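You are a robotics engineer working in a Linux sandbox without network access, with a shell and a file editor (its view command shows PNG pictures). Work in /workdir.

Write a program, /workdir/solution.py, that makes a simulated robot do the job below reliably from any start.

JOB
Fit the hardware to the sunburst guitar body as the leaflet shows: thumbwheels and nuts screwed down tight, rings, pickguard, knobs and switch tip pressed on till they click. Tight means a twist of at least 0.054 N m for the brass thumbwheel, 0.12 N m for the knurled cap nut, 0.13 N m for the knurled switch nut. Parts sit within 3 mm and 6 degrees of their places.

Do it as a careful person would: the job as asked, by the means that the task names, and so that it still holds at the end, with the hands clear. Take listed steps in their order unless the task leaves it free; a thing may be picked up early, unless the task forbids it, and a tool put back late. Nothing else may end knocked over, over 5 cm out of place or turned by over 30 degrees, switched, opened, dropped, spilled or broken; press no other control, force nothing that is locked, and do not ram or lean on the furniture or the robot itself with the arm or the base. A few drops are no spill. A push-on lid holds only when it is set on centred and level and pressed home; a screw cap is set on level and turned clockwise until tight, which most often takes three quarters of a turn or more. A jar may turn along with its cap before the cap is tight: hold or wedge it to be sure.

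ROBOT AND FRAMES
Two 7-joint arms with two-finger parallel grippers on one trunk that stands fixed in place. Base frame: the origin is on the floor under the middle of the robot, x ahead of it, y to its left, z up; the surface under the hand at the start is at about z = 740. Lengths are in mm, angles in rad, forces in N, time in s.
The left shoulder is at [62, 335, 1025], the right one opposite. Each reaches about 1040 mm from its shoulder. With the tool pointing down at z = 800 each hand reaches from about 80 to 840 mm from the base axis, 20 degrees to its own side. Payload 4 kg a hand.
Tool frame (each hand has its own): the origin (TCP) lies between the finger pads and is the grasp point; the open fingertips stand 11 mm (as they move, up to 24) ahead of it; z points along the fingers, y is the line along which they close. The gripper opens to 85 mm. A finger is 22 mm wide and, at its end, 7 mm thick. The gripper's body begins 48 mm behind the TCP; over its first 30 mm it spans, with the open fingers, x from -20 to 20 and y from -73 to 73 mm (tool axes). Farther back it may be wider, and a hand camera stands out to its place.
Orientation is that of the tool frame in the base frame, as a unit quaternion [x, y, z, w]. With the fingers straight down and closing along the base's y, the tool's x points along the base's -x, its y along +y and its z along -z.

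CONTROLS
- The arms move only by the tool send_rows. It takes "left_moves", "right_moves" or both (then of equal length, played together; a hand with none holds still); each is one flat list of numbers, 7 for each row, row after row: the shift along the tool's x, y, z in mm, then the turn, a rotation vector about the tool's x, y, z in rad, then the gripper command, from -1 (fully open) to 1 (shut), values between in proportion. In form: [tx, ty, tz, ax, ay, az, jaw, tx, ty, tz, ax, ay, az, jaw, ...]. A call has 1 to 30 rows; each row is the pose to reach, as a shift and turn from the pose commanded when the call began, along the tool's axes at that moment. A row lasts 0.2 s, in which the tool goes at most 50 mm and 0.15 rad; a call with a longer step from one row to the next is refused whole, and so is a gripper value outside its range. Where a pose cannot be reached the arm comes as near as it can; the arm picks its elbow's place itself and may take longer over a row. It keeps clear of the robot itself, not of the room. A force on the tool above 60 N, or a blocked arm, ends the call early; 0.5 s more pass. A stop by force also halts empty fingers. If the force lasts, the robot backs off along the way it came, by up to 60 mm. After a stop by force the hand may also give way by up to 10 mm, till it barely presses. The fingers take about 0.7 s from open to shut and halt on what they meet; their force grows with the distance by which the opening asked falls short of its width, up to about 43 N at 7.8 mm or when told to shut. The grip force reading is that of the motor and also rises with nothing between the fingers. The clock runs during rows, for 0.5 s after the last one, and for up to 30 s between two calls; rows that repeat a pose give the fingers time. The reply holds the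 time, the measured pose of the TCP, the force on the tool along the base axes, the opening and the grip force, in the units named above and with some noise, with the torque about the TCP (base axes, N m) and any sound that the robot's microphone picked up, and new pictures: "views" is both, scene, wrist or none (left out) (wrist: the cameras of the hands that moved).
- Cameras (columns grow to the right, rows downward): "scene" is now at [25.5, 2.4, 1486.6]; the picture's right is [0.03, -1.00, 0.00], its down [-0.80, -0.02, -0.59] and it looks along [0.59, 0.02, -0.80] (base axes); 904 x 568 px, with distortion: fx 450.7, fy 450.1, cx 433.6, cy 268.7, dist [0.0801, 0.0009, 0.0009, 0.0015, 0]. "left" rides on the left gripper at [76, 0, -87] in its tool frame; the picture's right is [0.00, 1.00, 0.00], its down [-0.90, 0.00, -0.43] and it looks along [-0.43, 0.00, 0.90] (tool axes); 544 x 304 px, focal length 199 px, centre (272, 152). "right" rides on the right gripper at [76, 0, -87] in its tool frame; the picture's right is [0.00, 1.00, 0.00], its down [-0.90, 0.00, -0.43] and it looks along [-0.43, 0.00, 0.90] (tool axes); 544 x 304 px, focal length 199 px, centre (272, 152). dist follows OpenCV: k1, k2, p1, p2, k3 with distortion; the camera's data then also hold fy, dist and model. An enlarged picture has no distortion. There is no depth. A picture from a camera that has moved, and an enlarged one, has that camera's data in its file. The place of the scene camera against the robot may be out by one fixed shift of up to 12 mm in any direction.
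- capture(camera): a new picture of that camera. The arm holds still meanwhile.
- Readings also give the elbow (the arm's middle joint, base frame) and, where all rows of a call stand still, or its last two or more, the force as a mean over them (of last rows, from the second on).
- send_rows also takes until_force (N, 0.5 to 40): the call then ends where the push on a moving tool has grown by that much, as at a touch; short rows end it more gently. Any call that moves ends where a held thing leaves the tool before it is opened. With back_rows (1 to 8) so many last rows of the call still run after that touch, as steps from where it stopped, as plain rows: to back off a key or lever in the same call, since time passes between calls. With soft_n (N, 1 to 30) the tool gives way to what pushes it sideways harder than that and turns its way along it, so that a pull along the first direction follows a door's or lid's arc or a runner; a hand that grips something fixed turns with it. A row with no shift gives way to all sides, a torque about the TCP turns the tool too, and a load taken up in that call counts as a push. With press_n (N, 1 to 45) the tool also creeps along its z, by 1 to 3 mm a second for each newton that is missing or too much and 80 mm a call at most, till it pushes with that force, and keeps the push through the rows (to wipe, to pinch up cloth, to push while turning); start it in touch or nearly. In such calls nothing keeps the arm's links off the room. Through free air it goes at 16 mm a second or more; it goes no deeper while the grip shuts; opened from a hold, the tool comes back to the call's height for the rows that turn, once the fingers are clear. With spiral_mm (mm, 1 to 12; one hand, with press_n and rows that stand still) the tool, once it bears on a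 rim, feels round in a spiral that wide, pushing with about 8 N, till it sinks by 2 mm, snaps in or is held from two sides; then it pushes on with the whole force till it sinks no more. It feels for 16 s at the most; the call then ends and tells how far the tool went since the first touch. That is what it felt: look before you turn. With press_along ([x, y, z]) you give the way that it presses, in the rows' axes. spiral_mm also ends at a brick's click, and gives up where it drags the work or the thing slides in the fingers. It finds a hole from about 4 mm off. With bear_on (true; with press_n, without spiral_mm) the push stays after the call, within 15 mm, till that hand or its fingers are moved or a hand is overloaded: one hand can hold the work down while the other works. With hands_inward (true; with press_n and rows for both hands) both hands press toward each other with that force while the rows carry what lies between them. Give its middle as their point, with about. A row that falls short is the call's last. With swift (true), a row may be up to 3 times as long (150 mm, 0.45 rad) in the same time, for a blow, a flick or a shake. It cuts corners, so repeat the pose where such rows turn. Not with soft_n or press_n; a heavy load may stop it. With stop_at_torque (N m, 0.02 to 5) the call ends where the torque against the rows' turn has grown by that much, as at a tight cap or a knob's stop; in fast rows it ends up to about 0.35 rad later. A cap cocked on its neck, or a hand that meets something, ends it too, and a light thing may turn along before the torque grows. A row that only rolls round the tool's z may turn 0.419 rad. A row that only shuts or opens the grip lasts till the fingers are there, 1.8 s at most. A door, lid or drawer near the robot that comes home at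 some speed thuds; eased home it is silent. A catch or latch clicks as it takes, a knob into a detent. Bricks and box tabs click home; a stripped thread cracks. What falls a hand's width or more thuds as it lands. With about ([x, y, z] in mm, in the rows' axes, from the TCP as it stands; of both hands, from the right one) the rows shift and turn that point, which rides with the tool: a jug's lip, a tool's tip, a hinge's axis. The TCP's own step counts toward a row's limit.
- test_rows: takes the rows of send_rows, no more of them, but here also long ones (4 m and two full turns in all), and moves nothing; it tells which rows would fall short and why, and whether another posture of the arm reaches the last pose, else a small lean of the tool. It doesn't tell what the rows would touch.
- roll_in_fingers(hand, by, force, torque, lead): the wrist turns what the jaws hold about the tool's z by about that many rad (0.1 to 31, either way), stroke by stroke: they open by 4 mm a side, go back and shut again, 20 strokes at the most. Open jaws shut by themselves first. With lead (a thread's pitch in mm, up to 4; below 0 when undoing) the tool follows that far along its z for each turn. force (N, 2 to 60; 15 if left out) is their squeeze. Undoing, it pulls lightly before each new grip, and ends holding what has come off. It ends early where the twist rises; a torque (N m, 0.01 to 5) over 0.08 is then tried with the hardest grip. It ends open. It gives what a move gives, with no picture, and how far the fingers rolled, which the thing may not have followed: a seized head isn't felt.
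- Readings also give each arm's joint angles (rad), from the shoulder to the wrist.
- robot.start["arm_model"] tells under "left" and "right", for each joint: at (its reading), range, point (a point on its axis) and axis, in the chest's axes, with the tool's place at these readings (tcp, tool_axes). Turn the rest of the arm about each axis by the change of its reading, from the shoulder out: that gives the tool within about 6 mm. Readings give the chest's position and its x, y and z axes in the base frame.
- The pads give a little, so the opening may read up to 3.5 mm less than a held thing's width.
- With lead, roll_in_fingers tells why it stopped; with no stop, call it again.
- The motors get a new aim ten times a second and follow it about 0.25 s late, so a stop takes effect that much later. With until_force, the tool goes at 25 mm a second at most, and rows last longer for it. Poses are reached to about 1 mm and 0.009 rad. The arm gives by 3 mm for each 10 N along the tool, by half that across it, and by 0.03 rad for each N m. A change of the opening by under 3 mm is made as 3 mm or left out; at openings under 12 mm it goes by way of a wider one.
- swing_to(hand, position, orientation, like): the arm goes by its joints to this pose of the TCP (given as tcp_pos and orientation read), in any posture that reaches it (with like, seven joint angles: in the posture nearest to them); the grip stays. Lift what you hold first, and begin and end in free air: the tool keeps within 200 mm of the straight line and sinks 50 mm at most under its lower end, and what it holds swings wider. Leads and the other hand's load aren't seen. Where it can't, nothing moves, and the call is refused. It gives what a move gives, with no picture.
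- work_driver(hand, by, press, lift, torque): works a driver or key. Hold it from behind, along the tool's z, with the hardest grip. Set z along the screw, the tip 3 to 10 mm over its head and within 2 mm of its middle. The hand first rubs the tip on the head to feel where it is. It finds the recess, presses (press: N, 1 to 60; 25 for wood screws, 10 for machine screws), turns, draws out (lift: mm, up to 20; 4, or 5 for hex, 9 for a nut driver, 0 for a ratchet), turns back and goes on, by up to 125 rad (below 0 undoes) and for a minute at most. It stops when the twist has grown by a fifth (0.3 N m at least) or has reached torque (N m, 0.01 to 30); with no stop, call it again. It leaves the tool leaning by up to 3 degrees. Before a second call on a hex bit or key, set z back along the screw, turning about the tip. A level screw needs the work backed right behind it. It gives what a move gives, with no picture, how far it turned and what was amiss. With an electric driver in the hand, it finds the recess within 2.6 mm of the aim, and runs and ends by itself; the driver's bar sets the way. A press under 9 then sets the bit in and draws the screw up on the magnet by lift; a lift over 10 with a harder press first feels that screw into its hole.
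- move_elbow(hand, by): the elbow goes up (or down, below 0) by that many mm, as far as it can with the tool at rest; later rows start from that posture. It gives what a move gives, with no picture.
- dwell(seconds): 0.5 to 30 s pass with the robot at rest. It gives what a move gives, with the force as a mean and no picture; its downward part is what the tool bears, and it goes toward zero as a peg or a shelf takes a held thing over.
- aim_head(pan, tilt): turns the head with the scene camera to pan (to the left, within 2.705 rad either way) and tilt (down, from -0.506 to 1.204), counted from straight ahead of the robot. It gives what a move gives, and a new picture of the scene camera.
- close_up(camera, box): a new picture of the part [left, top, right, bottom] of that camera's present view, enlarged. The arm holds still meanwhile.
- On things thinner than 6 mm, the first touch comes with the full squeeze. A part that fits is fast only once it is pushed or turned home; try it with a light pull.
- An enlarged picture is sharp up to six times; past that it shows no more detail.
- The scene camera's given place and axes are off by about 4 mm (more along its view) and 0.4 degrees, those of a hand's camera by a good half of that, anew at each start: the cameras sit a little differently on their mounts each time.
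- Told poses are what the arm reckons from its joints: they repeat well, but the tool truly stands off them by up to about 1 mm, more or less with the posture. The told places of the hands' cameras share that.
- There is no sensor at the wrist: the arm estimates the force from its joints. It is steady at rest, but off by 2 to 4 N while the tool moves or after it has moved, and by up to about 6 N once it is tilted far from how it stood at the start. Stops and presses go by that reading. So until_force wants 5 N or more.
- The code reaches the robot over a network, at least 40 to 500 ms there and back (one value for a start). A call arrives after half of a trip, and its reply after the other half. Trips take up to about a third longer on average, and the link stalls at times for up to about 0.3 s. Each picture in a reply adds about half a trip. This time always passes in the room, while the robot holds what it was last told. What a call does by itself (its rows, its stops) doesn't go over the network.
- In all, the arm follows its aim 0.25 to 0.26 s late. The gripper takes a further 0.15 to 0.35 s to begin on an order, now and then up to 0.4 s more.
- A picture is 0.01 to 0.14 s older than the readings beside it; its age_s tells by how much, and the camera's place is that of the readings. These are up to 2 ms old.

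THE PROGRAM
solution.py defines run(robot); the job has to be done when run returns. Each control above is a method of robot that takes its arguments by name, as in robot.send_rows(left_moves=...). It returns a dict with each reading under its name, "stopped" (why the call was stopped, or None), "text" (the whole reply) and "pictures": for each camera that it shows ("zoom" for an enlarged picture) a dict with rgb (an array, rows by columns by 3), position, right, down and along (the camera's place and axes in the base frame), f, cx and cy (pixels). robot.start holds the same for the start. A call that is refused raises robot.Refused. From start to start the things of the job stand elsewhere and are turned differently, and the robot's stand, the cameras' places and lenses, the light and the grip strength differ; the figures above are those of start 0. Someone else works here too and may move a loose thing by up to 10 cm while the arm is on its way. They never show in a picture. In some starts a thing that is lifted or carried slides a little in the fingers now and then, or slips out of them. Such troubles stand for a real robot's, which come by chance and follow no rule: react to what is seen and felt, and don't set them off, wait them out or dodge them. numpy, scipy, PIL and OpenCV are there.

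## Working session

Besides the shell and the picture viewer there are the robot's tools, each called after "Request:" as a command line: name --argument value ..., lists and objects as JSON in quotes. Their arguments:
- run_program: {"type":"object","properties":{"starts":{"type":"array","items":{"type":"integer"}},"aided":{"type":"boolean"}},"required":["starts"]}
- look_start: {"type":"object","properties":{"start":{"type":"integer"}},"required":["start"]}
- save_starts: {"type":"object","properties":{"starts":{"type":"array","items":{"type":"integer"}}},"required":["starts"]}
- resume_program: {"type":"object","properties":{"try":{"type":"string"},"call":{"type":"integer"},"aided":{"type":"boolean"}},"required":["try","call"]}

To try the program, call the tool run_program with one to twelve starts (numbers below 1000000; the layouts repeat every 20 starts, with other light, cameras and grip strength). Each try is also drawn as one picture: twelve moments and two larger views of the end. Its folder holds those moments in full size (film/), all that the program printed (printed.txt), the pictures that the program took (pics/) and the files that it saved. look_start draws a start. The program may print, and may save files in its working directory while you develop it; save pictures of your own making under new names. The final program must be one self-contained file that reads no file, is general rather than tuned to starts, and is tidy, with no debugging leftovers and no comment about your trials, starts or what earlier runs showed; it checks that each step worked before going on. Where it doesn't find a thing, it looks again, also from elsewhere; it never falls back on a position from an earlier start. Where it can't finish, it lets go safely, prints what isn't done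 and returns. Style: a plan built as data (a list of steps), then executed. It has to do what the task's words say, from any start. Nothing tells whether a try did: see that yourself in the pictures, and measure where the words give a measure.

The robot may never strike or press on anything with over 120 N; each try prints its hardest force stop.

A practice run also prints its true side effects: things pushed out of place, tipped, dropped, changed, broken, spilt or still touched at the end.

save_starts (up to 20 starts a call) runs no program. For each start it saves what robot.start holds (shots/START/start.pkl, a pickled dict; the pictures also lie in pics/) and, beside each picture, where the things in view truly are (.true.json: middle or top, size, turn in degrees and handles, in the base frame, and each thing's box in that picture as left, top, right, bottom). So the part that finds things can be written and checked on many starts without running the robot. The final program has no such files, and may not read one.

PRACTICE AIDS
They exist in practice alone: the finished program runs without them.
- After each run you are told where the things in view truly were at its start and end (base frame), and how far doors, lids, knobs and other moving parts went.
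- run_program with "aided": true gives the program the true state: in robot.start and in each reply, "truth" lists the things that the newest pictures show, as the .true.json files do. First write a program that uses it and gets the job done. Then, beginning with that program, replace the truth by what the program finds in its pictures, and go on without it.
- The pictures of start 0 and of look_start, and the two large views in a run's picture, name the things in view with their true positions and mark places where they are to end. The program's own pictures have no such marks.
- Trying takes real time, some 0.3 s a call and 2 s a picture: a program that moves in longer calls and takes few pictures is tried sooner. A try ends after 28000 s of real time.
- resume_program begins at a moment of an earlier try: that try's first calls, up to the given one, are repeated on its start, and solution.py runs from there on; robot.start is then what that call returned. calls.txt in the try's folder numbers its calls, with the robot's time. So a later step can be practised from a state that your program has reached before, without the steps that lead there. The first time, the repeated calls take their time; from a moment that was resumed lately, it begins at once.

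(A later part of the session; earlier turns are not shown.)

```bash
cd /workdir/dev; cat src/70_grasp.py src/80_cell.py
```

```text
# ---------------------------------------------------------------- choosing grips

ACROSS = spin(np.pi / 2) @ POINT_DOWN
PITCHES = np.radians([0, *(sign * a for a in (6, 12, 18, 25, 35, 45, 55, 65, 78, 90) for sign in (-1, 1))])
PLAYS = {4.5: 0.0, 2.2: 0.3}  # room beside a part for each open finger, with what it costs
PAD_INSET = 1.8  # the pads begin this far behind the fingertips
PARTING = 2.5
HOVER = 45.0
DROP = 3.0  # how far the fingertips may stand out under a part that is laid down

# A hold is a pair of faces on a part, either side of the x of its middle. The fingers may go depth under that middle.
Hold = namedtuple("Hold", "middle width tall depth reach cost")
LESSER_HOLDS = {BRIDGE: [Hold(frame((0, 0, 11.1)), 5.3, 4.2, 1.9, 10, 0.3)],
                RING: [Hold(frame((21.6, 0, 4)), 3.75, 8, np.inf, 10, 0.3)]}

Grip = namedtuple("Grip", "cost arm grasp width play pick goal")
NO_GRIP = Grip(np.inf, *[None] * 6)


def holds(kind, upset):
    reach = 40 if kind in (TAIL, BRIDGE) else 20
    main = Hold(frame((0, 0, kind.waist.mean())), kind.width, np.ptp(kind.waist), np.inf, reach, 0)
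    flat_sides = Hold(frame((0, 0, kind.height / 2), (0, np.pi / 2, 0)), kind.height, kind.width, np.inf, 20, 0)
    return [main, *([flat_sides] * (not kind.round) if upset else LESSER_HOLDS.get(kind, []))]


@lru_cache(maxsize=None)
def grasps(kind, upset):
    """The ways to hold a part: costs, widths and tool poses in its frame; then costs and poses for each sideways lean.

    A long part may be taken with the tool leaning sideways, as it rights itself between the pads.
    An upset part is approached from all round.
    """
    sides = [np.eye(4)] if len(kind.turns) > 1 else [np.eye(4), spin(np.pi)]
    leans = np.array([0] if kind.round else [0, -0.1, 0.1, -0.2, 0.2, -0.3, 0.3])
    pitches = np.radians(np.arange(-180, 180, 10)) if upset else PITCHES
    ways = []
    for hold in holds(kind, upset):
        tip, level = fingertips(hold.width), hold.tall / 2
        rolls = hold.middle @ np.array([frame(turn=(0, lean, 0)) for lean in leans]) @ inverse(hold.middle)
        heights = np.linspace(-level - 6, level, 120)
        alongs = [0] if kind.round else range(-hold.reach, hold.reach + 1, 20 if upset else 10)
        asides = np.linspace(-10, 10, 5 if upset else 9) if kind.round or upset else [0]
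        depths = level - 0.25 + np.arange(-12, 12, 2 if upset else 0.75)
        for pitch, along, aside, depth, side in product(pitches, alongs, asides, depths[abs(depths - 1) < 8], sides):
            grasp = frame((0, along, 0), (pitch, 0, 0)) @ ACROSS @ frame((aside, 0, depth - tip)) @ side
            x, _, z = carry(inverse(grasp), (0, along, 0) + heights[:, None] * UP).T
            held = ((np.abs(x) < 10.8) & (z < tip - PAD_INSET)) * (hold.tall + 6) / len(heights)
            cover, deep = (held[heights >= -level - beyond].sum() for beyond in (0, 1))
            if cover > 0.7 and -carry(grasp, [(-11, 0, tip), (11, 0, tip)])[:, 2].min() < hold.depth:
                cost = (hold.cost + 2 / min(deep, 10) - 2 / min(hold.tall + 1, 10) + 0.2 * abs(np.sin(pitch))
                        + 0.002 * aside ** 2 + 0.3 * (abs(aside) > 8) + 0.012 * abs(along) + 0.003 * abs(depth))
                both_hold = np.abs(leans) * hold.width / 2 <= max(held.sum() - 1, 0)
                grasp = hold.middle @ grasp
                ways.append((cost, hold.width, grasp, np.where(both_hold, 2 * np.abs(leans), np.inf), rolls @ grasp))
    return tuple(np.array(column) for column in zip(*ways))


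def crowding(poses, points, reliefs):
    """What it costs that the gripper comes near things at these poses; infinite where it would touch them."""
    close, roomy = (clearance(poses, points, relief) for relief in reliefs)
    free = (close > 0.2) & (clearance(lifted(poses, HOVER), points, reliefs[0]) > 3)
    return np.where(free, 0.06 * np.maximum(2.5 - close, 0) ** 2 + 0.2 * (roomy < 0), np.inf)


def likeness(poses, other):
    """Which of the tool poses are much the same as the other."""
    near = np.linalg.norm(poses[..., :3, 3] - other[:3, 3], axis=-1) < 12
    return near & ((poses[..., :3, :3] * other[:3, :3]).sum((-1, -2)) > 2.9)


def best_grip(part, goals, penalties, arms, bench, reliefs, failed, limit, upset):
    """The easiest way for one hand to take a part to one of the goals. Picks like the failed ones cost more."""
    costs, widths, ways, extras, leaned = grasps(part.kind, upset)
    picks = np.concatenate([part.pose @ turn @ leaned for turn in part.kind.turns], 1)
    places = goals @ ways[:, None]
    extras = np.tile(extras, len(part.kind.turns)) + sum(0.4 * likeness(picks, pick) for pick in failed)
    best = NO_GRIP._replace(cost=limit)
    for arm in arms:
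        taking, leaving = arm.strain(bench @ picks) + extras, arm.strain(bench @ places) + penalties
        bounds = costs + taking.min(1) + leaving.min(1)
        for i in np.argsort(bounds):
            if bounds[i] >= best.cost:
                break
            take, leave = np.array([costs[i] + taking[i] + extra for extra in PLAYS.values()]), leaving[i]
            for row, play in zip(take, PLAYS):
                hopeful = row + leave.min() < best.cost
                row[hopeful] += crowding(picks[i, hopeful], gripper_points(widths[i], play), reliefs)
                row[~hopeful] = np.inf
            hopeful = take.min() + leave < best.cost
            leave[hopeful] += crowding(places[i, hopeful], gripper_points(widths[i], PARTING), reliefs)
            if take.min() + leave.min() < best.cost:
                row, column = np.unravel_index(take.argmin(), take.shape)
                best = Grip(take.min() + leave.min(), arm, ways[i], widths[i], list(PLAYS)[row], picks[i, column],
                            goals[leave.argmin()])
    return best if best.arm else NO_GRIP


def stages(kind, arms, bench, relief, upset):
    """Level poses on free, flat spots near to both arms, where a part can be laid down and taken anew."""
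    spots = carry(bench, np.dstack([CHART, 0 * relief]))
    far = np.max([np.linalg.norm(spots - arm.shoulder, axis=2) for arm in arms], 0) / 100
    busy = (relief > ON_BOARD) | ~patch(np.add(BENCH, (45 * upset, 0)))
    for heading in [0] if kind.round else np.arange(8 // len(kind.turns)) * np.pi / 4:
        for level in (ON_MAT, ON_BOARD):
            flat = cv2.erode(np.float32(relief == level), np.ones((7, 7)))
            score, place, _ = best_match(200 * flat - far, 50 * busy, [stencil(kind.footprint(spin(heading)), 28)])
            if score > 185:
                yield frame((*place, level), (0, 0, heading))


def tumbles(kind, stage):
    """Poses on an edge from which a part falls onto the stage, or at least onto a side, with their penalties."""
    poses, penalties = [stage], [0.0]
    for bearing in np.arange(0, 6.2, np.pi / (6 if kind.round else 2)):
        way = spin(bearing)[:3, 0]
        extent = (kind.shell @ way).max()
        for tilt in np.radians(np.arange(10, 91, 8)):
            pose = stage @ frame(extent * way, tilt * np.cross(UP, way)) @ frame(-extent * way)
            for turn in [spin(bearing + k * np.pi / 2) for k in (-1, 1)] if kind.round else [np.eye(4)]:
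                poses.append(pose @ turn)
                penalties.append(2 * tilt + 2 * (tilt > 0.85 * np.arctan(2 * extent / kind.height)))
    upright = [stage @ turn for turn in kind.turns[1:]]
    return np.array(upright + poses), np.r_[np.zeros(len(upright)), penalties]


def pushes(part, arms, bench, reliefs):
    """Ways to push a round part between the parted fingers just over a ledge: cost, arm, first tool pose and shift."""
    radius, floor = part.kind.width / 2, read_chart(reliefs[0], part.pose[:3, 3])
    for bearing in np.arange(0, 6.2, np.pi / 16):
        track = frame((*part.pose[:2, 3], floor), (0, 0, bearing))

        def heights(relief, xs, y):
            return read_chart(relief, carry(track, block(xs, (-y, y), (0, 0), spacing=1.5)))

        length = 1.5 * np.argmax(heights(reliefs[0], (0, 300), 0) != floor) + 6
        beyond = heights(reliefs[0], (length, length + radius), 5)
        if beyond.max() > floor - 2 or heights(reliefs[1], (radius, length + radius), radius).max() > floor:
            continue
        for arm, flip in product(arms, (0, np.pi)):
            tools = np.array([track @ frame((x - radius - 12, 0, fingertips(radius)), (0, 0, flip)) @ POINT_DOWN
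                              for x in np.linspace(-4, length, 16)])
            cost = arm.strain(bench @ tools).max() + length / 100 + 3 * (beyond.min() < floor - CAVITY_DEPTH)
            if np.isfinite(cost) and clearance(tools, gripper_points(radius), reliefs[1]).min() > -0.5:
                yield cost, arm, tools[0], (tools[-1] - tools[0])[:3, 3]


# ---------------------------------------------------------------- moving and looking round the bench

class Cell:
    """Both arms at the bench, with what is known of the things on it.

    The poses of the body and of loose parts are in the bench's frame, those of fitted parts in the body's.
    """

    def __init__(self, robot):
        self.link = Link(robot)
        self.arms = [Arm(self.link, "left"), Arm(self.link, "right")]
        self.scene = View(robot.start["pictures"]["scene"])
        self.bench = self.bench_in_scene = self.earlier_views = self.busy_arm = None
        self.body = np.eye(4)
        self.boards, self.loose, self.fitted, self.on_rests = [], [], [], []

    @property
    def floors(self):
        return relief_of(self.boards, 0, self.body)

    def fitted_blocks(self, body):
        return [(kind.footprint(body @ pose), kind.levels(pose)[1], 0.5) for kind, pose in self.fitted]

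    def reliefs(self, margins=(1.5, 5)):
        """The heights of all things on the bench, grown by a close and by a roomy margin."""
        blocks = self.boards + self.fitted_blocks(self.body)
        blocks += [(shifted(np.add(box(1.5, 1.5), place), self.body), edges[:, 2].max(), 1)
                   for place, edges in UPRIGHTS.items()]
        blocks += [(kind.footprint(pose), kind.levels(pose)[1] + 5, 2.5) for kind, pose in self.loose]
        blocks += [(kind.footprint(pose), kind.levels(pose)[0], 1) for kind, pose in self.on_rests]
        return [relief_of(blocks, grow, self.body) for grow in margins]

    def landmarks(self):
        """The edges that show on the body as far as it is fitted, in its own frame."""
        edges = np.vstack([BODY_EDGES, *(posed_edges(kind.edges, pose) for kind, pose in self.fitted)])
        return edges[edges[:, 2] > read_chart(relief_of(self.fitted_blocks(np.eye(4))), edges) - 0.3]

    def headroom(self, arm, poses, relief):
        points = gripper_points(arm.opening)
        if arm.load:
            points = np.vstack([points, carry(arm.load.pose, arm.load.kind.shell[::3])])
        return clearance(inverse(self.bench) @ np.array(poses), points, relief)

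    def take_over(self, arm):
        """Make this the one arm at work."""
        if self.busy_arm not in (None, arm):
            self.park(self.busy_arm)
        self.busy_arm = arm

    def travel(self, arm, goal):
        """Go to a pose, straight if the way is free, else higher up and farther from the leaflet."""
        self.take_over(arm)
        reliefs = self.reliefs()

        def aside(pose, height, limit):
            x, y, z = carry(inverse(self.bench), pose[:3, 3])
            return arm.posed(carry(self.bench, (min(x, limit), y, max(z, height))), arm.roll(pose), pose[:3, 2])

        if self.headroom(arm, [goal], reliefs[0])[0] < 1:
            raise Trouble(f"no room for the {arm.name} hand")
        for detour in [None, (120, np.inf), (120, 90), (200, 90), (120, 20), (260, 20)]:
            poses = arm.path([aside(end, *detour) for end in (arm.pose, goal) if detour] + [goal])
            rooms = [self.headroom(arm, [arm.pose, *poses], relief) for relief in reliefs]
            if all(room.min() > min(12, room[0], room[-1]) - 1 for room in rooms):
                return arm.follow(poses)
        raise Trouble(f"no free way for the {arm.name} arm")

    def park(self, arm):
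        goal = arm.posed(np.array([380.0, 520 * arm.side, 1050]), np.clip(arm.roll_now, -2.3, 2.3))
        if self.bench is None:
            arm.follow(arm.path([goal]))
        else:
            self.travel(arm, goal)
        arm.unwind()
        self.busy_arm = None

    def handiest(self, pose):
        """The arm that has to lean least to point down at a pose; the one at work if there is little in it."""
        above = carry(self.bench, pose[:3, 3] + 30 * UP)
        return min(self.arms, key=lambda arm: tilt_of(arm.posed(above, 0) @ POINT_DOWN)
                   + np.linalg.norm(above - arm.shoulder) / 1e5 - 0.01 * (arm is self.busy_arm))

    def look(self, arm, points, margin, anew=False):
        """Two close-ups of points on the bench, from either side with the empty hand; anew, from other sides."""
        points = carry(self.bench, points)
        place, relief = points.mean(0), self.reliefs()[1]
        roll, apart = (arm.roll_now - np.copysign(1.6, arm.roll_now), 75) if anew else (arm.roll_now, 45)
        if arm.opening < WIDE_OPEN:
            arm.jaws(WIDE_OPEN)
        ways = product((0, 0.25, 0.5, 0.8), np.arange(8) * np.pi / 4, np.linspace(-2.4, 2.4, 13), (110, 170))
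        for lean, bearing, turn, back in sorted(ways, key=lambda w: w[0] + 0.1 * abs(w[2] - roll) + w[3] / 150):
            axis = arm.posed(place + 100 * UP, turn, unit(lean * spin(bearing)[:3, 0] - UP))[:3, 2]
            centre = arm.posed(place - back * axis, turn, axis)
            stops = np.array([arm.eased(centre @ frame((-15, y, 0))) for y in (-apart, apart)])
            sight = np.vstack([np.linspace(place, carry(stop, CAMERA_AT), 30)[2:] for stop in stops])
            if (np.isfinite(arm.strain(stops)).all() and self.headroom(arm, stops, relief).min() > 12
                    and clearance(inverse(self.bench), sight, FURNITURE) > 0):
                return self.pictures_from(arm, stops, points, margin)
        raise Trouble("no room to look")

    def pictures_from(self, arm, stops, points, margin):
        views = []
        for stop in sorted(stops, key=lambda stop: gap(stop, arm.pose)[0]):
            self.travel(arm, stop)
            views.append(arm.picture(points, margin))
        return views

    def scene_views(self):
        """The left and the right half of the bench from the scene camera, with the arms out of the way."""
        if self.busy_arm:
            self.park(self.busy_arm)
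        seen = inverse(self.scene.camera) @ self.bench_in_scene
        halves = [carry(seen, block((-190, 300), ys, (0, 40))) for ys in ((0, 540), (-560, 0))]
        return [View(self.link.close_up("scene", self.scene.box_round(half, 55))) for half in halves]

    def hand_views(self):
        """The left and the right half of the bench from the hands' cameras."""
        views = []
        for arm in self.arms:
            above = arm.posed(carry(self.bench, (70, 290 * arm.side, 380)), 0)
            views += self.pictures_from(arm, [above], carry(self.bench, [(70, 290 * arm.side, 0)]), 1000)
        return views

    def find_body(self):
        """Find the body with the scene camera, turning the head if need be."""
        for aim in [None, (0.0, 0.9), (0.3, 0.8), (-0.3, 0.8)]:
            if aim:
                self.scene = View(self.link.call("aim_head", pan=aim[0], tilt=aim[1])["pictures"]["scene"])
            whole = View(self.link.close_up("scene", [0, 0, *self.scene.rgb.shape[1::-1]]))
            self.bench_in_scene = rough = spot_body(whole)
            self.earlier_views = self.scene_views()
            guesses = [moved(rough, rise * UP) @ spin(turn) for rise in (-12, -4, 4, 12) for turn in (-0.05, 0, 0.05)]
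            self.bench_in_scene, support = search(BODY_EDGES, self.earlier_views, guesses, lattice(36, 1.5), 1.3,
                                                  [3, 3, 6, 0.007, 0.007, 0.02], keep=4)
            if support > 0.55:
                self.bench = levelled(self.bench_in_scene, TABLE)
                self.boards = spot_boards(self.earlier_views, self.bench_in_scene)
                return
        raise Trouble("the guitar body was not found")

    def calibrate(self, arm):
        """Measure how the hand's camera sits, and where exactly the body lies."""
        for x in (-20, -45, 5):
            spots = [(x - 15, 140, FACE), (x, 30, FACE), (x + 25, -70, FACE)][::arm.side]
            views = []
            for spot, roll in zip(carry(self.bench, spots), np.copysign(1, arm.roll_now) * np.array([2.4, 0.3, -1.8])):
                views += self.pictures_from(arm, [arm.posed(spot + 75 * UP, roll)], spot[None], 105)
            mount, bench, support = calibrate(views, self.bench)
            if support > 0.6:
                arm.mount, self.bench = mount, bench
                return
        raise Trouble(f"the {arm.name} hand's camera does not make out the body")

    def follow_body(self):
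        """Measure anew where the body lies, as the work may have dragged it over its mat."""
        marks = self.landmarks()
        views = self.look(self.handiest(self.body), carry(self.body, marks[:, :3]), 10)
        guesses = [self.bench @ self.body @ spin(turn) for turn in np.arange(-0.08, 0.09, 0.01)]
        pose, support = search(marks, views, guesses, lattice(20, 1.2), 0.9, [2, 2, 1, 1e-4, 1e-4, 0.01], keep=3)
        if support > 0.45:
            self.body = levelled(inverse(self.bench) @ pose, 0)
```

```bash
cd /workdir/dev; cat src/90_job.py
```

```text
# ---------------------------------------------------------------- the work

Thread = namedtuple("Thread", "pitch grip")
THREADS = {WHEEL: Thread(0.8, -0.3), CAP: Thread(1.0, 3.5), NUT: Thread(1.0, 2.2)}  # grip: fingertips over its home
SHALLOW_SEATS = (CAP, NUT)
STRADDLES = {RING: 76, WASHER: 20}  # openings for pressing a part down round what stands in its hole
STROKE = 4.4
SPARE_TURNS = 1.0
TIGHT_TORQUE = 0.22
ATTEMPTS = 18
PATIENCE = 900  # seconds for one step


class Step(namedtuple("Step", "kind spot heading let_go home finish")):
    """Set a part on a spot of the body. It is let go at one height over the face and ends at another."""

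    def seat(self, height):
        return frame((*self.spot, FACE + height), (0, 0, self.heading))


class Job(Cell):
    def __init__(self, robot, plan):
        super().__init__(robot)
        self.todo = list(plan)
        self.taken_from = None
        self.failed_picks, self.seat_in_use = [], False

    def prepare(self):
        for arm in self.arms:
            self.persist(self.park, arm)
        self.persist(self.find_body)
        self.survey(self.earlier_views)
        for arm in self.arms:
            self.persist(self.calibrate, arm)

    def persist(self, action, *arguments):
        """Do something, and after a mishap try it twice more."""
        for _ in range(2):
            try:
                return action(*arguments)
            except Trouble as trouble:
                print(f"Trying again: {trouble}")
                self.recover()
        return action(*arguments)

    def survey(self, views=None, wanted=None, ruled_out=(), by_hand=False):
        """Note where those parts of the remaining steps seem to lie that are not accounted for."""
        missing = Counter(step.kind for step in self.todo) - Counter(part.kind for part in self.loose)
        if not missing:
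            return
        views = views or (self.hand_views() if by_hand else self.scene_views())
        sight = (views, views, self.bench) if by_hand else (views, self.earlier_views, self.bench_in_scene)
        if missing[wanted]:
            self.loose[:0] = spot_parts(*sight, self.floors, [wanted], self.on_rests + self.loose + ruled_out)
            missing[wanted] -= 1
        kinds = sorted(missing.elements(), key=PLAINEST_FIRST.index)
        self.loose += spot_parts(*sight, self.floors, kinds, self.on_rests + self.loose)

    def measure(self, part, least):
        """The exact pose of a part that seems to lie near a pose, and the pictures' support; None if it isn't there."""
        kind, arm = part.kind, self.handiest(part.pose)
        points, rough = carry(part.pose, kind.shell), self.bench @ part.pose
        place, heading = kind.middle(rough), np.arctan2(-rough[0, 1], rough[1, 1])
        ground = cv2.erode(relief_of(self.boards + self.fitted_blocks(self.body), 0, self.body), np.ones((5, 5)))
        solid, near = ground * patch(BODY_OUTLINE), self.floors[patch(kind.footprint(part.pose), 18)]
        floors = {0, ON_MAT, ON_BOARD, FACE - CAVITY_DEPTH, FACE} & set(near) or {0}
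        floors |= set(np.arange(FACE, FACE + 27, 4)) if FACE in floors else set()

        def fit(sort, upset):
            levels = sorted(floors | ({ON_REST} if ON_BOARD in floors and sort in ON_RESTS else set()))
            return locate(sort, views, place, heading, np.add(TABLE, levels), upset,
                          lambda at: clearance(inverse(self.bench) @ at, sort.shell, solid) > -2.5)

        views = self.look(arm, points, 24)
        pose, support = fit(kind, 1)
        if support < least + 0.08 or tilt_of(pose) > 0.7:
            views += self.look(arm, points, 24, anew=True)
            pose, support = fit(kind, 2)
        rivals = {other for other in PLAINEST_FIRST if other.colour == kind.colour and other.round == kind.round}
        if support < least or (support < 0.5 and any(fit(other, 0)[1] > support + 0.05 for other in rivals - {kind})):
            return None
        pose = inverse(self.bench) @ pose
        sunk = -clearance(pose, kind.shell, ground)
        return moved(pose, sunk * (0 < sunk < 2.5) * UP), support

    def forget(self, part):
        """Strike off what was taken for loose parts at the place of this part."""
        covered = patch(part.kind.footprint(part.pose), 3)
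        self.loose = [other for other in self.loose if not read_chart(covered, other.pose[:3, 3])]

    def find(self, kind):
        """Find and measure a loose part of this kind, looking again and from elsewhere if need be."""
        ruled_out = []
        for attempt in range(8):
            self.survey(wanted=kind, ruled_out=ruled_out, by_hand=attempt >= 5)
            part = next(part for part in self.loose if part.kind is kind)
            misses = sum(gap(pick, part.pose)[0] < 50 for pick in self.failed_picks) * (attempt < 5)
            found = self.measure(part, 0.34 + 0.06 * min(misses, 2))
            self.loose = [other for other in self.loose if other is not part and (found or attempt == 0)]
            if found:
                part = Part(kind, found[0])
                self.forget(part)
                return part, found[1]
            ruled_out = [] if attempt == 4 else ruled_out + [part]
        raise Trouble(f"the {kind.name} was not found")

    def plan_move(self, part, seat):
        """A grip that takes the part to its seat, or first to a stage from which that is clearly easier.

        Returns the grip and that stage, if any.
        """
        kind, upset = part.kind, tilt_of(part.pose) > 0.6
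        turns = np.array(kind.turns)

        def grip_for(source, goals, penalties=0.0, limit=np.inf, upset=False):
            return best_grip(Part(kind, source), goals, penalties, self.arms, self.bench, reliefs, self.failed_picks,
                             limit, upset)

        for margins in ((1.5, 5), (0, 1.5)):
            reliefs = self.reliefs(margins)
            best = grip_for(part.pose, seat @ turns), None
            limit = best[0].cost - 0.6
            for stage in stages(kind, self.arms, self.bench, reliefs[0], upset) if limit > 0.4 else ():
                onward = grip_for(stage, seat @ turns, limit=limit)
                if onward.arm:
                    goals, penalties = tumbles(kind, stage) if upset else (stage @ turns, 0.0)
                    relay = grip_for(part.pose, moved(goals, DROP * UP), penalties, limit - onward.cost, upset)
                    if relay.arm:
                        best, limit = (relay, stage), relay.cost + onward.cost - 0.3
            if best[0].arm:
                return best
        raise Trouble(f"no way to take hold of the {kind.name}")

    def pick(self, part, support, grip):
        kind, arm = part.kind, grip.arm
        pose, tool = self.bench @ part.pose, self.bench @ grip.pick
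        self.take_over(arm)
        arm.jaws(grip.width + 2 * grip.play)
        self.travel(arm, arm.eased(lifted(tool, HOVER)))
        views = [arm.picture(carry(pose, kind.shell), 12)]
        now = search(kind.edges, views, [pose], lattice(4, 0.6), 0.6, [0.7, 0.7, 0.3, 0.005, 0.005, kind.yaw / 5])[0]
        if all_round_support(kind.edges, views, now) < max(0.65 * support, 0.26):
            raise Trouble(f"the {kind.name} is no longer where it was")
        tool = moved(tool, (kind.middle(now) - kind.middle(pose)) * [1, 1, 0])
        arm.line(lifted(tool, 28), 8)
        if kind.height < 5 and clearance(grip.pick, gripper_points(grip.width), self.floors) < 1.5:
            arm.line(moved(tool, -4 * UP), 1.2, until_force=6)  # a thin part is taken with the fingertips on its floor
        else:
            arm.line(tool, 2.5, until_force=8)
        if (arm.pose - tool)[2, 3] > 2.5:
            raise Trouble(f"the fingers met something over the {kind.name}")
        grasp = grip.grasp @ frame((inverse(tool) @ arm.pose)[:3, 3] * [1, 0, 1])
        arm.jaws(0)
        if not -4 < arm.reading("gripper_width") - grip.width < 2:
            raise Trouble(f"the fingers did not close on the {kind.name}")
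        if not arm.pulls_free():
            raise Trouble(f"the {kind.name} is stuck")
        arm.load, self.taken_from = Load(kind, inverse(grasp), grip.width), grip.pick @ inverse(grip.grasp)
        self.seat_in_use = False
        if kind in ON_RESTS and abs(kind.levels(part.pose)[0] - ON_REST) < 2.5:
            self.on_rests.append(part)
        arm.rise(35)

    def check_load(self, arm):
        """Measure how the part sits in the fingers."""
        kind, pose = arm.load.kind, arm.pose @ arm.load.pose
        view = arm.picture(carry(pose, kind.shell), 12)
        pose, support = refit_held(kind, view, arm.pose @ arm.load.pose)
        if support > 0.25:
            arm.load = arm.load._replace(pose=inverse(arm.pose) @ pose)

    def let_go(self, arm):
        width, arm.load = arm.load.width, None
        arm.jaws(width + 2 * PARTING)
        arm.rise(45)

    def lay_down(self, arm, goal, landing):
        """Lower the held part to a pose and let go, so that it comes to rest as in the landing pose."""
        kind = arm.load.kind
        self.travel(arm, arm.eased(moved(self.bench @ goal @ inverse(arm.load.pose), 40 * UP)))
        self.check_load(arm)
        tool = self.bench @ goal @ inverse(arm.load.pose)
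        arm.line(moved(tool, 14 * UP), 8)
        arm.line(moved(tool, -(DROP + 0.5) * UP), 1.5, until_force=6)
        self.loose.insert(0, Part(kind, landing))
        self.on_rests = [part for part in self.on_rests if gap(part.pose, goal)[0] > 5]
        self.let_go(arm)

    def nudge(self, part):
        """Push a part that is too thin to be pinched off a floor over a ledge, so that it leans there."""
        ways = list(pushes(part, self.arms, self.bench, self.reliefs((0, 1.5))))
        if not ways:
            raise Trouble(f"no way to take up the {part.kind.name}")
        _, arm, tool, shift = min(ways, key=lambda way: way[0])
        tool = self.bench @ tool
        self.take_over(arm)
        arm.jaws(part.kind.width / 2)
        self.travel(arm, arm.eased(moved(tool, HOVER * UP)))
        arm.line(moved(tool, 12 * UP), 8)
        arm.line(moved(tool, -5 * UP), 1.2, until_force=6)
        arm.line(moved(arm.pose, -1.5 * UP), 1)
        arm.line(moved(arm.pose, self.bench[:3, :3] @ shift), 4)
        self.loose.insert(0, Part(part.kind, moved(part.pose, shift)))
        arm.rise(45)

    def fetch(self, step):
        """Take a part for the step in a grip that reaches its seat. Returns the arm and the part's turn on the seat."""
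        seat = self.body @ step.seat(step.let_go)
        for _ in range(4):
            part, support = self.find(step.kind)
            grip, middle = None, part.kind.middle(part.pose)
            try:
                if part.kind is WASHER and middle[2] < read_chart(self.floors, middle) + PAD_INSET:
                    self.nudge(part)
                    continue
                grip, stage = self.plan_move(part, seat)
                self.pick(part, support, grip)
            except Trouble:
                self.loose.append(part)
                self.failed_picks += [grip.pick] if grip else []
                raise
            if stage is None:
                return grip.arm, inverse(seat) @ grip.goal
            self.lay_down(grip.arm, grip.goal, stage)
        raise Trouble(f"the {step.kind.name} could not be brought to its seat")

    def sight_seat(self, arm, step, turn):
        """Measure from the loaded hand where the step's seat is. Returns its pose and the height of what stands there."""
        kind, seat, marks = step.kind, step.seat(step.let_go), self.landmarks()
        marks = posed_edges(marks[read_chart(patch(kind.footprint(seat), 3), marks)], inverse(seat))
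        expected, relief = self.bench @ self.body @ seat, self.reliefs()[1]
        tool = expected @ turn @ inverse(arm.load.pose)
        for rise in (45, 70, 100, 140):
            stops = [arm.eased(moved(tool @ frame((-15, y * (38 + kind.width / 2), -30)), rise * UP)) for y in (-1, 1)]
            if self.headroom(arm, stops, relief).min() > 5:
                break
        views = self.pictures_from(arm, stops, carry(expected, marks[:, :3]), 13)
        guesses = [expected @ spin(angle) for angle in ([0] if kind.round else [0, -0.025, 0.025])]
        found, support = search(marks, views, guesses, lattice(8, 0.4, (-1, 0, 1)), 0.4,
                                [1, 1, 0.5, 1e-4, 1e-4, kind.yaw / 8], keep=3)
        if support < 0.3:
            raise Trouble(f"the seat of the {kind.name} is not to be seen")
        self.body = levelled(inverse(self.bench) @ found @ inverse(seat), 0)
        return found, marks[:, 2].max()

    def insert(self, arm, step, turn):
        """Line the held part up with its seat by sight and lower it there. Tells whether it went on."""
        seat, entry = self.sight_seat(arm, step, turn)
        self.check_load(arm)
        tool, shallow = seat @ turn @ inverse(arm.load.pose), step.kind in SHALLOW_SEATS
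        self.travel(arm, arm.eased(moved(tool, (entry + 22) * UP)))
        arm.creep_to(tool, entry + np.array([12, 7, 3]))
        self.seat_in_use = True
        stopped = arm.line(moved(tool, 0.35 * (arm.pose - tool)[:3, 3] * [1, 1, 0] - 4 * shallow * UP), 1.2,
                           until_force=7)
        if shallow or stopped or (arm.pose - tool)[2, 3] > 1.8:
            arm.send(np.zeros((8, 6)), press_n=9, spiral_mm=4, press_along=(-arm.pose[2, :3]).tolist())
        if (arm.pose - tool)[2, 3] < 3.5 or not arm.pulls_free():
            return True
        arm.rise(30)
        return False

    def place(self, step):
        arm, turn = self.fetch(step)
        self.link.sounds.clear()
        if not any(self.insert(arm, step, turn) for _ in range(3)):
            raise Trouble(f"the {step.kind.name} does not go onto its seat")
        self.let_go(arm)

    def inspect(self, step):
        """The pose on the bench of the part on the step's seat, or None if it isn't there or is askew."""
        kind = step.kind
        edges = kind.edges[kind.edges[:, 2] >= -step.home]
        shifts = lattice(4, 0.5, np.arange(-1, step.let_go - step.home + 3, 0.7))
        for anew in (False, True):
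            if anew:
                self.follow_body()
            seat = self.body @ step.seat(step.home)
            views = self.look(self.handiest(seat), carry(seat, edges[:, :3]), 12, anew)
            pose, support = search(edges, views, [self.bench @ seat], shifts, 0.5, [1, 1, 1, 0.01, 0.01, kind.yaw / 3])
            pose = inverse(self.bench) @ pose
            in_place = np.linalg.norm((pose - seat)[:2, 3]) < 4.5 and gap(pose, seat)[1] < 0.1
            if in_place and support > (0.38 if kind.round else 0.5):
                return pose
        return None

    def screw(self, step, pose):
        """Turn the part down its whole thread, till the hardest grip slips on it. Tells whether it resists a twist."""
        kind, arm, thread = step.kind, self.busy_arm, THREADS[step.kind]
        spot = carry(self.bench, (*pose[:2, 3], FACE + step.home + thread.grip))
        axis = arm.posed(spot + fingertips(kind.width) * UP, 0)[:3, 2]
        start, opening = arm.posed(spot - fingertips(kind.width) * axis, STROKE / 2, axis), kind.width + 8
        self.travel(arm, arm.eased(moved(start, 40 * UP)))
        arm.jaws(opening)
        arm.creep_to(start, (28, 20))
        if arm.line(start, 2.5, until_force=8) and gap(arm.pose, start)[0] > 2.5:
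            raise Trouble(f"the fingers met something over the {kind.name}")

        def strokes(angles, opening, push=0.0):
            return [(0, 0, push, 0, 0, angle, opening) for angle in angles]

        turns = (min(pose[2, 3] - FACE + 2, step.let_go) - step.home) / thread.pitch + SPARE_TURNS
        for stroke in range(int(np.ceil(turns * 2 * np.pi / STROKE))):
            if gap(arm.pose, start)[0] > 1:
                arm.line(start, 2)
            push = 1.0 * (stroke == 0)
            arm.send(strokes([0], 0) + strokes(np.linspace(0, STROKE, 14), 0, push)
                     + strokes(np.linspace(STROKE, 0, 12), opening, push) + strokes([0], opening))
        resists = False
        for _ in range(3):
            arm.jaws(0)
            held = arm.reading("gripper_width") > kind.width - 5
            resists = held and arm.send(strokes(np.linspace(0.07, 0.7, 10), 0), stop_at_torque=TIGHT_TORQUE)
            if resists or not held:
                break
        arm.jaws(opening)
        arm.rise(45)
        return resists

    def press(self, step, pose):
        """Push straight down on the part with the fingertips. Tells whether it has clicked."""
        kind, arm, opening = step.kind, self.busy_arm, STRADDLES.get(step.kind, 0)
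        tip = self.bench @ levelled(pose, pose[2, 3] + kind.height + fingertips(opening))
        tools = [tip @ spin(heading) @ POINT_DOWN for heading in np.arange(0, 6.2, 0.5 if kind.round else np.pi)]
        tool = min(tools, key=lambda tool: abs(arm.roll(tool) - np.clip(arm.roll_now, -1.4, 1.4)))
        self.travel(arm, arm.eased(moved(tool, 30 * UP)))
        arm.jaws(opening)
        tool = arm.eased(tool)
        for force in (30, 40):
            arm.creep_to(tool, (14, 8, 4))
            arm.line(moved(tool, -0.7 * force * UP), 0.8, until_force=force)
            clicked = step.finish is None or any(re.search("snap|click", sound) for sound in self.link.sounds)
            if clicked:
                break
        arm.rise(45)
        return clicked

    def recover(self):
        """Get the working hand clear, put back what it still holds, and park it."""
        for _ in range(3):
            arm = self.busy_arm
            try:
                if arm:
                    if not arm.load:
                        arm.jaws(min(round(arm.reading("gripper_width")) + 8, WIDE_OPEN))
                    arm.rise(np.clip(TABLE + 125 - arm.pose[2, 3], 0, 60))
                    if arm.load:
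                        self.lay_down(arm, self.taken_from, self.taken_from)
                    self.park(arm)
                return
            except Trouble as trouble:
                print(f"While getting clear: {trouble}")

    def carry_out(self, step):
        """Do one step, making good what goes wrong on the way."""
        self.failed_picks, self.seat_in_use = [], False
        self.earlier_views = self.persist(self.scene_views)
        finished, finishes, troubled = False, 0, False
        deadline = self.link.state["t"] + PATIENCE
        for _ in takewhile(lambda _: self.link.state["t"] < deadline, range(ATTEMPTS)):
            try:
                if troubled:
                    troubled = False
                    self.follow_body()
                pose = self.inspect(step) if self.seat_in_use else None
                if pose is not None and pose[2, 3] < FACE + step.home + 1.8 and (finished or finishes == 3):
                    self.fitted.append(Part(step.kind, step.seat(step.home)))
                    return self.forget(Part(step.kind, pose))
                if pose is not None and finishes < 3:
                    finished, finishes = (step.finish or Job.press)(self, step, pose), finishes + 1
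                else:
                    if self.seat_in_use:
                        self.loose.insert(0, Part(step.kind, self.body @ step.seat(step.let_go)))
                    finished, finishes = step.finish is None, 0
                    self.place(step)
            except Trouble as trouble:
                print(f"{step.kind.name}: {trouble}")
                troubled = True
                self.recover()
        raise Trouble(f"the {step.kind.name} could not be fitted")


CROSSWISE = np.pi / 2

PLAN = [
    *(Step(WHEEL, spot, 0, 8.0, 3.0, Job.screw) for spot in POSTS),
    Step(TAIL, (0, 151), CROSSWISE, 3.0, 2.0, None),
    Step(BRIDGE, (0, 101), CROSSWISE, 8.0, 7.0, None),
    *(Step(CAP, spot, 0, 20.1, 14.0, Job.screw) for spot in STUDS),
    *(Step(PICKUP, spot, CROSSWISE, -8.5, -11.0, None) for spot in CAVITIES),
    *(Step(RING, spot, CROSSWISE, 2.5, 0.0, Job.press) for spot in CAVITIES),
    Step(GUARD, (-74, -49), 0, 9.6, 6.0, Job.press),
    *(Step(kind, spot, 0, 4.0, 2.3, Job.press) for kind, spot in zip((BLACK, GOLD, GOLD), POTS)),
    Step(WASHER, SWITCH, 0, 4.5, 0.2, None),
    Step(NUT, SWITCH, 0, 8.7, 1.7, Job.screw),
    Step(TIP, SWITCH, 0, 18.3, 15.8, Job.press),
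]


def run(robot):
    job = Job(robot, PLAN)
    try:
        job.prepare()
        while job.todo:
            job.carry_out(job.todo[0])
            job.todo.pop(0)
    except Trouble as trouble:
        print(f"Stopped: {trouble}. Not fitted: {', '.join(step.kind.name for step in job.todo)}.")
    job.recover()
```

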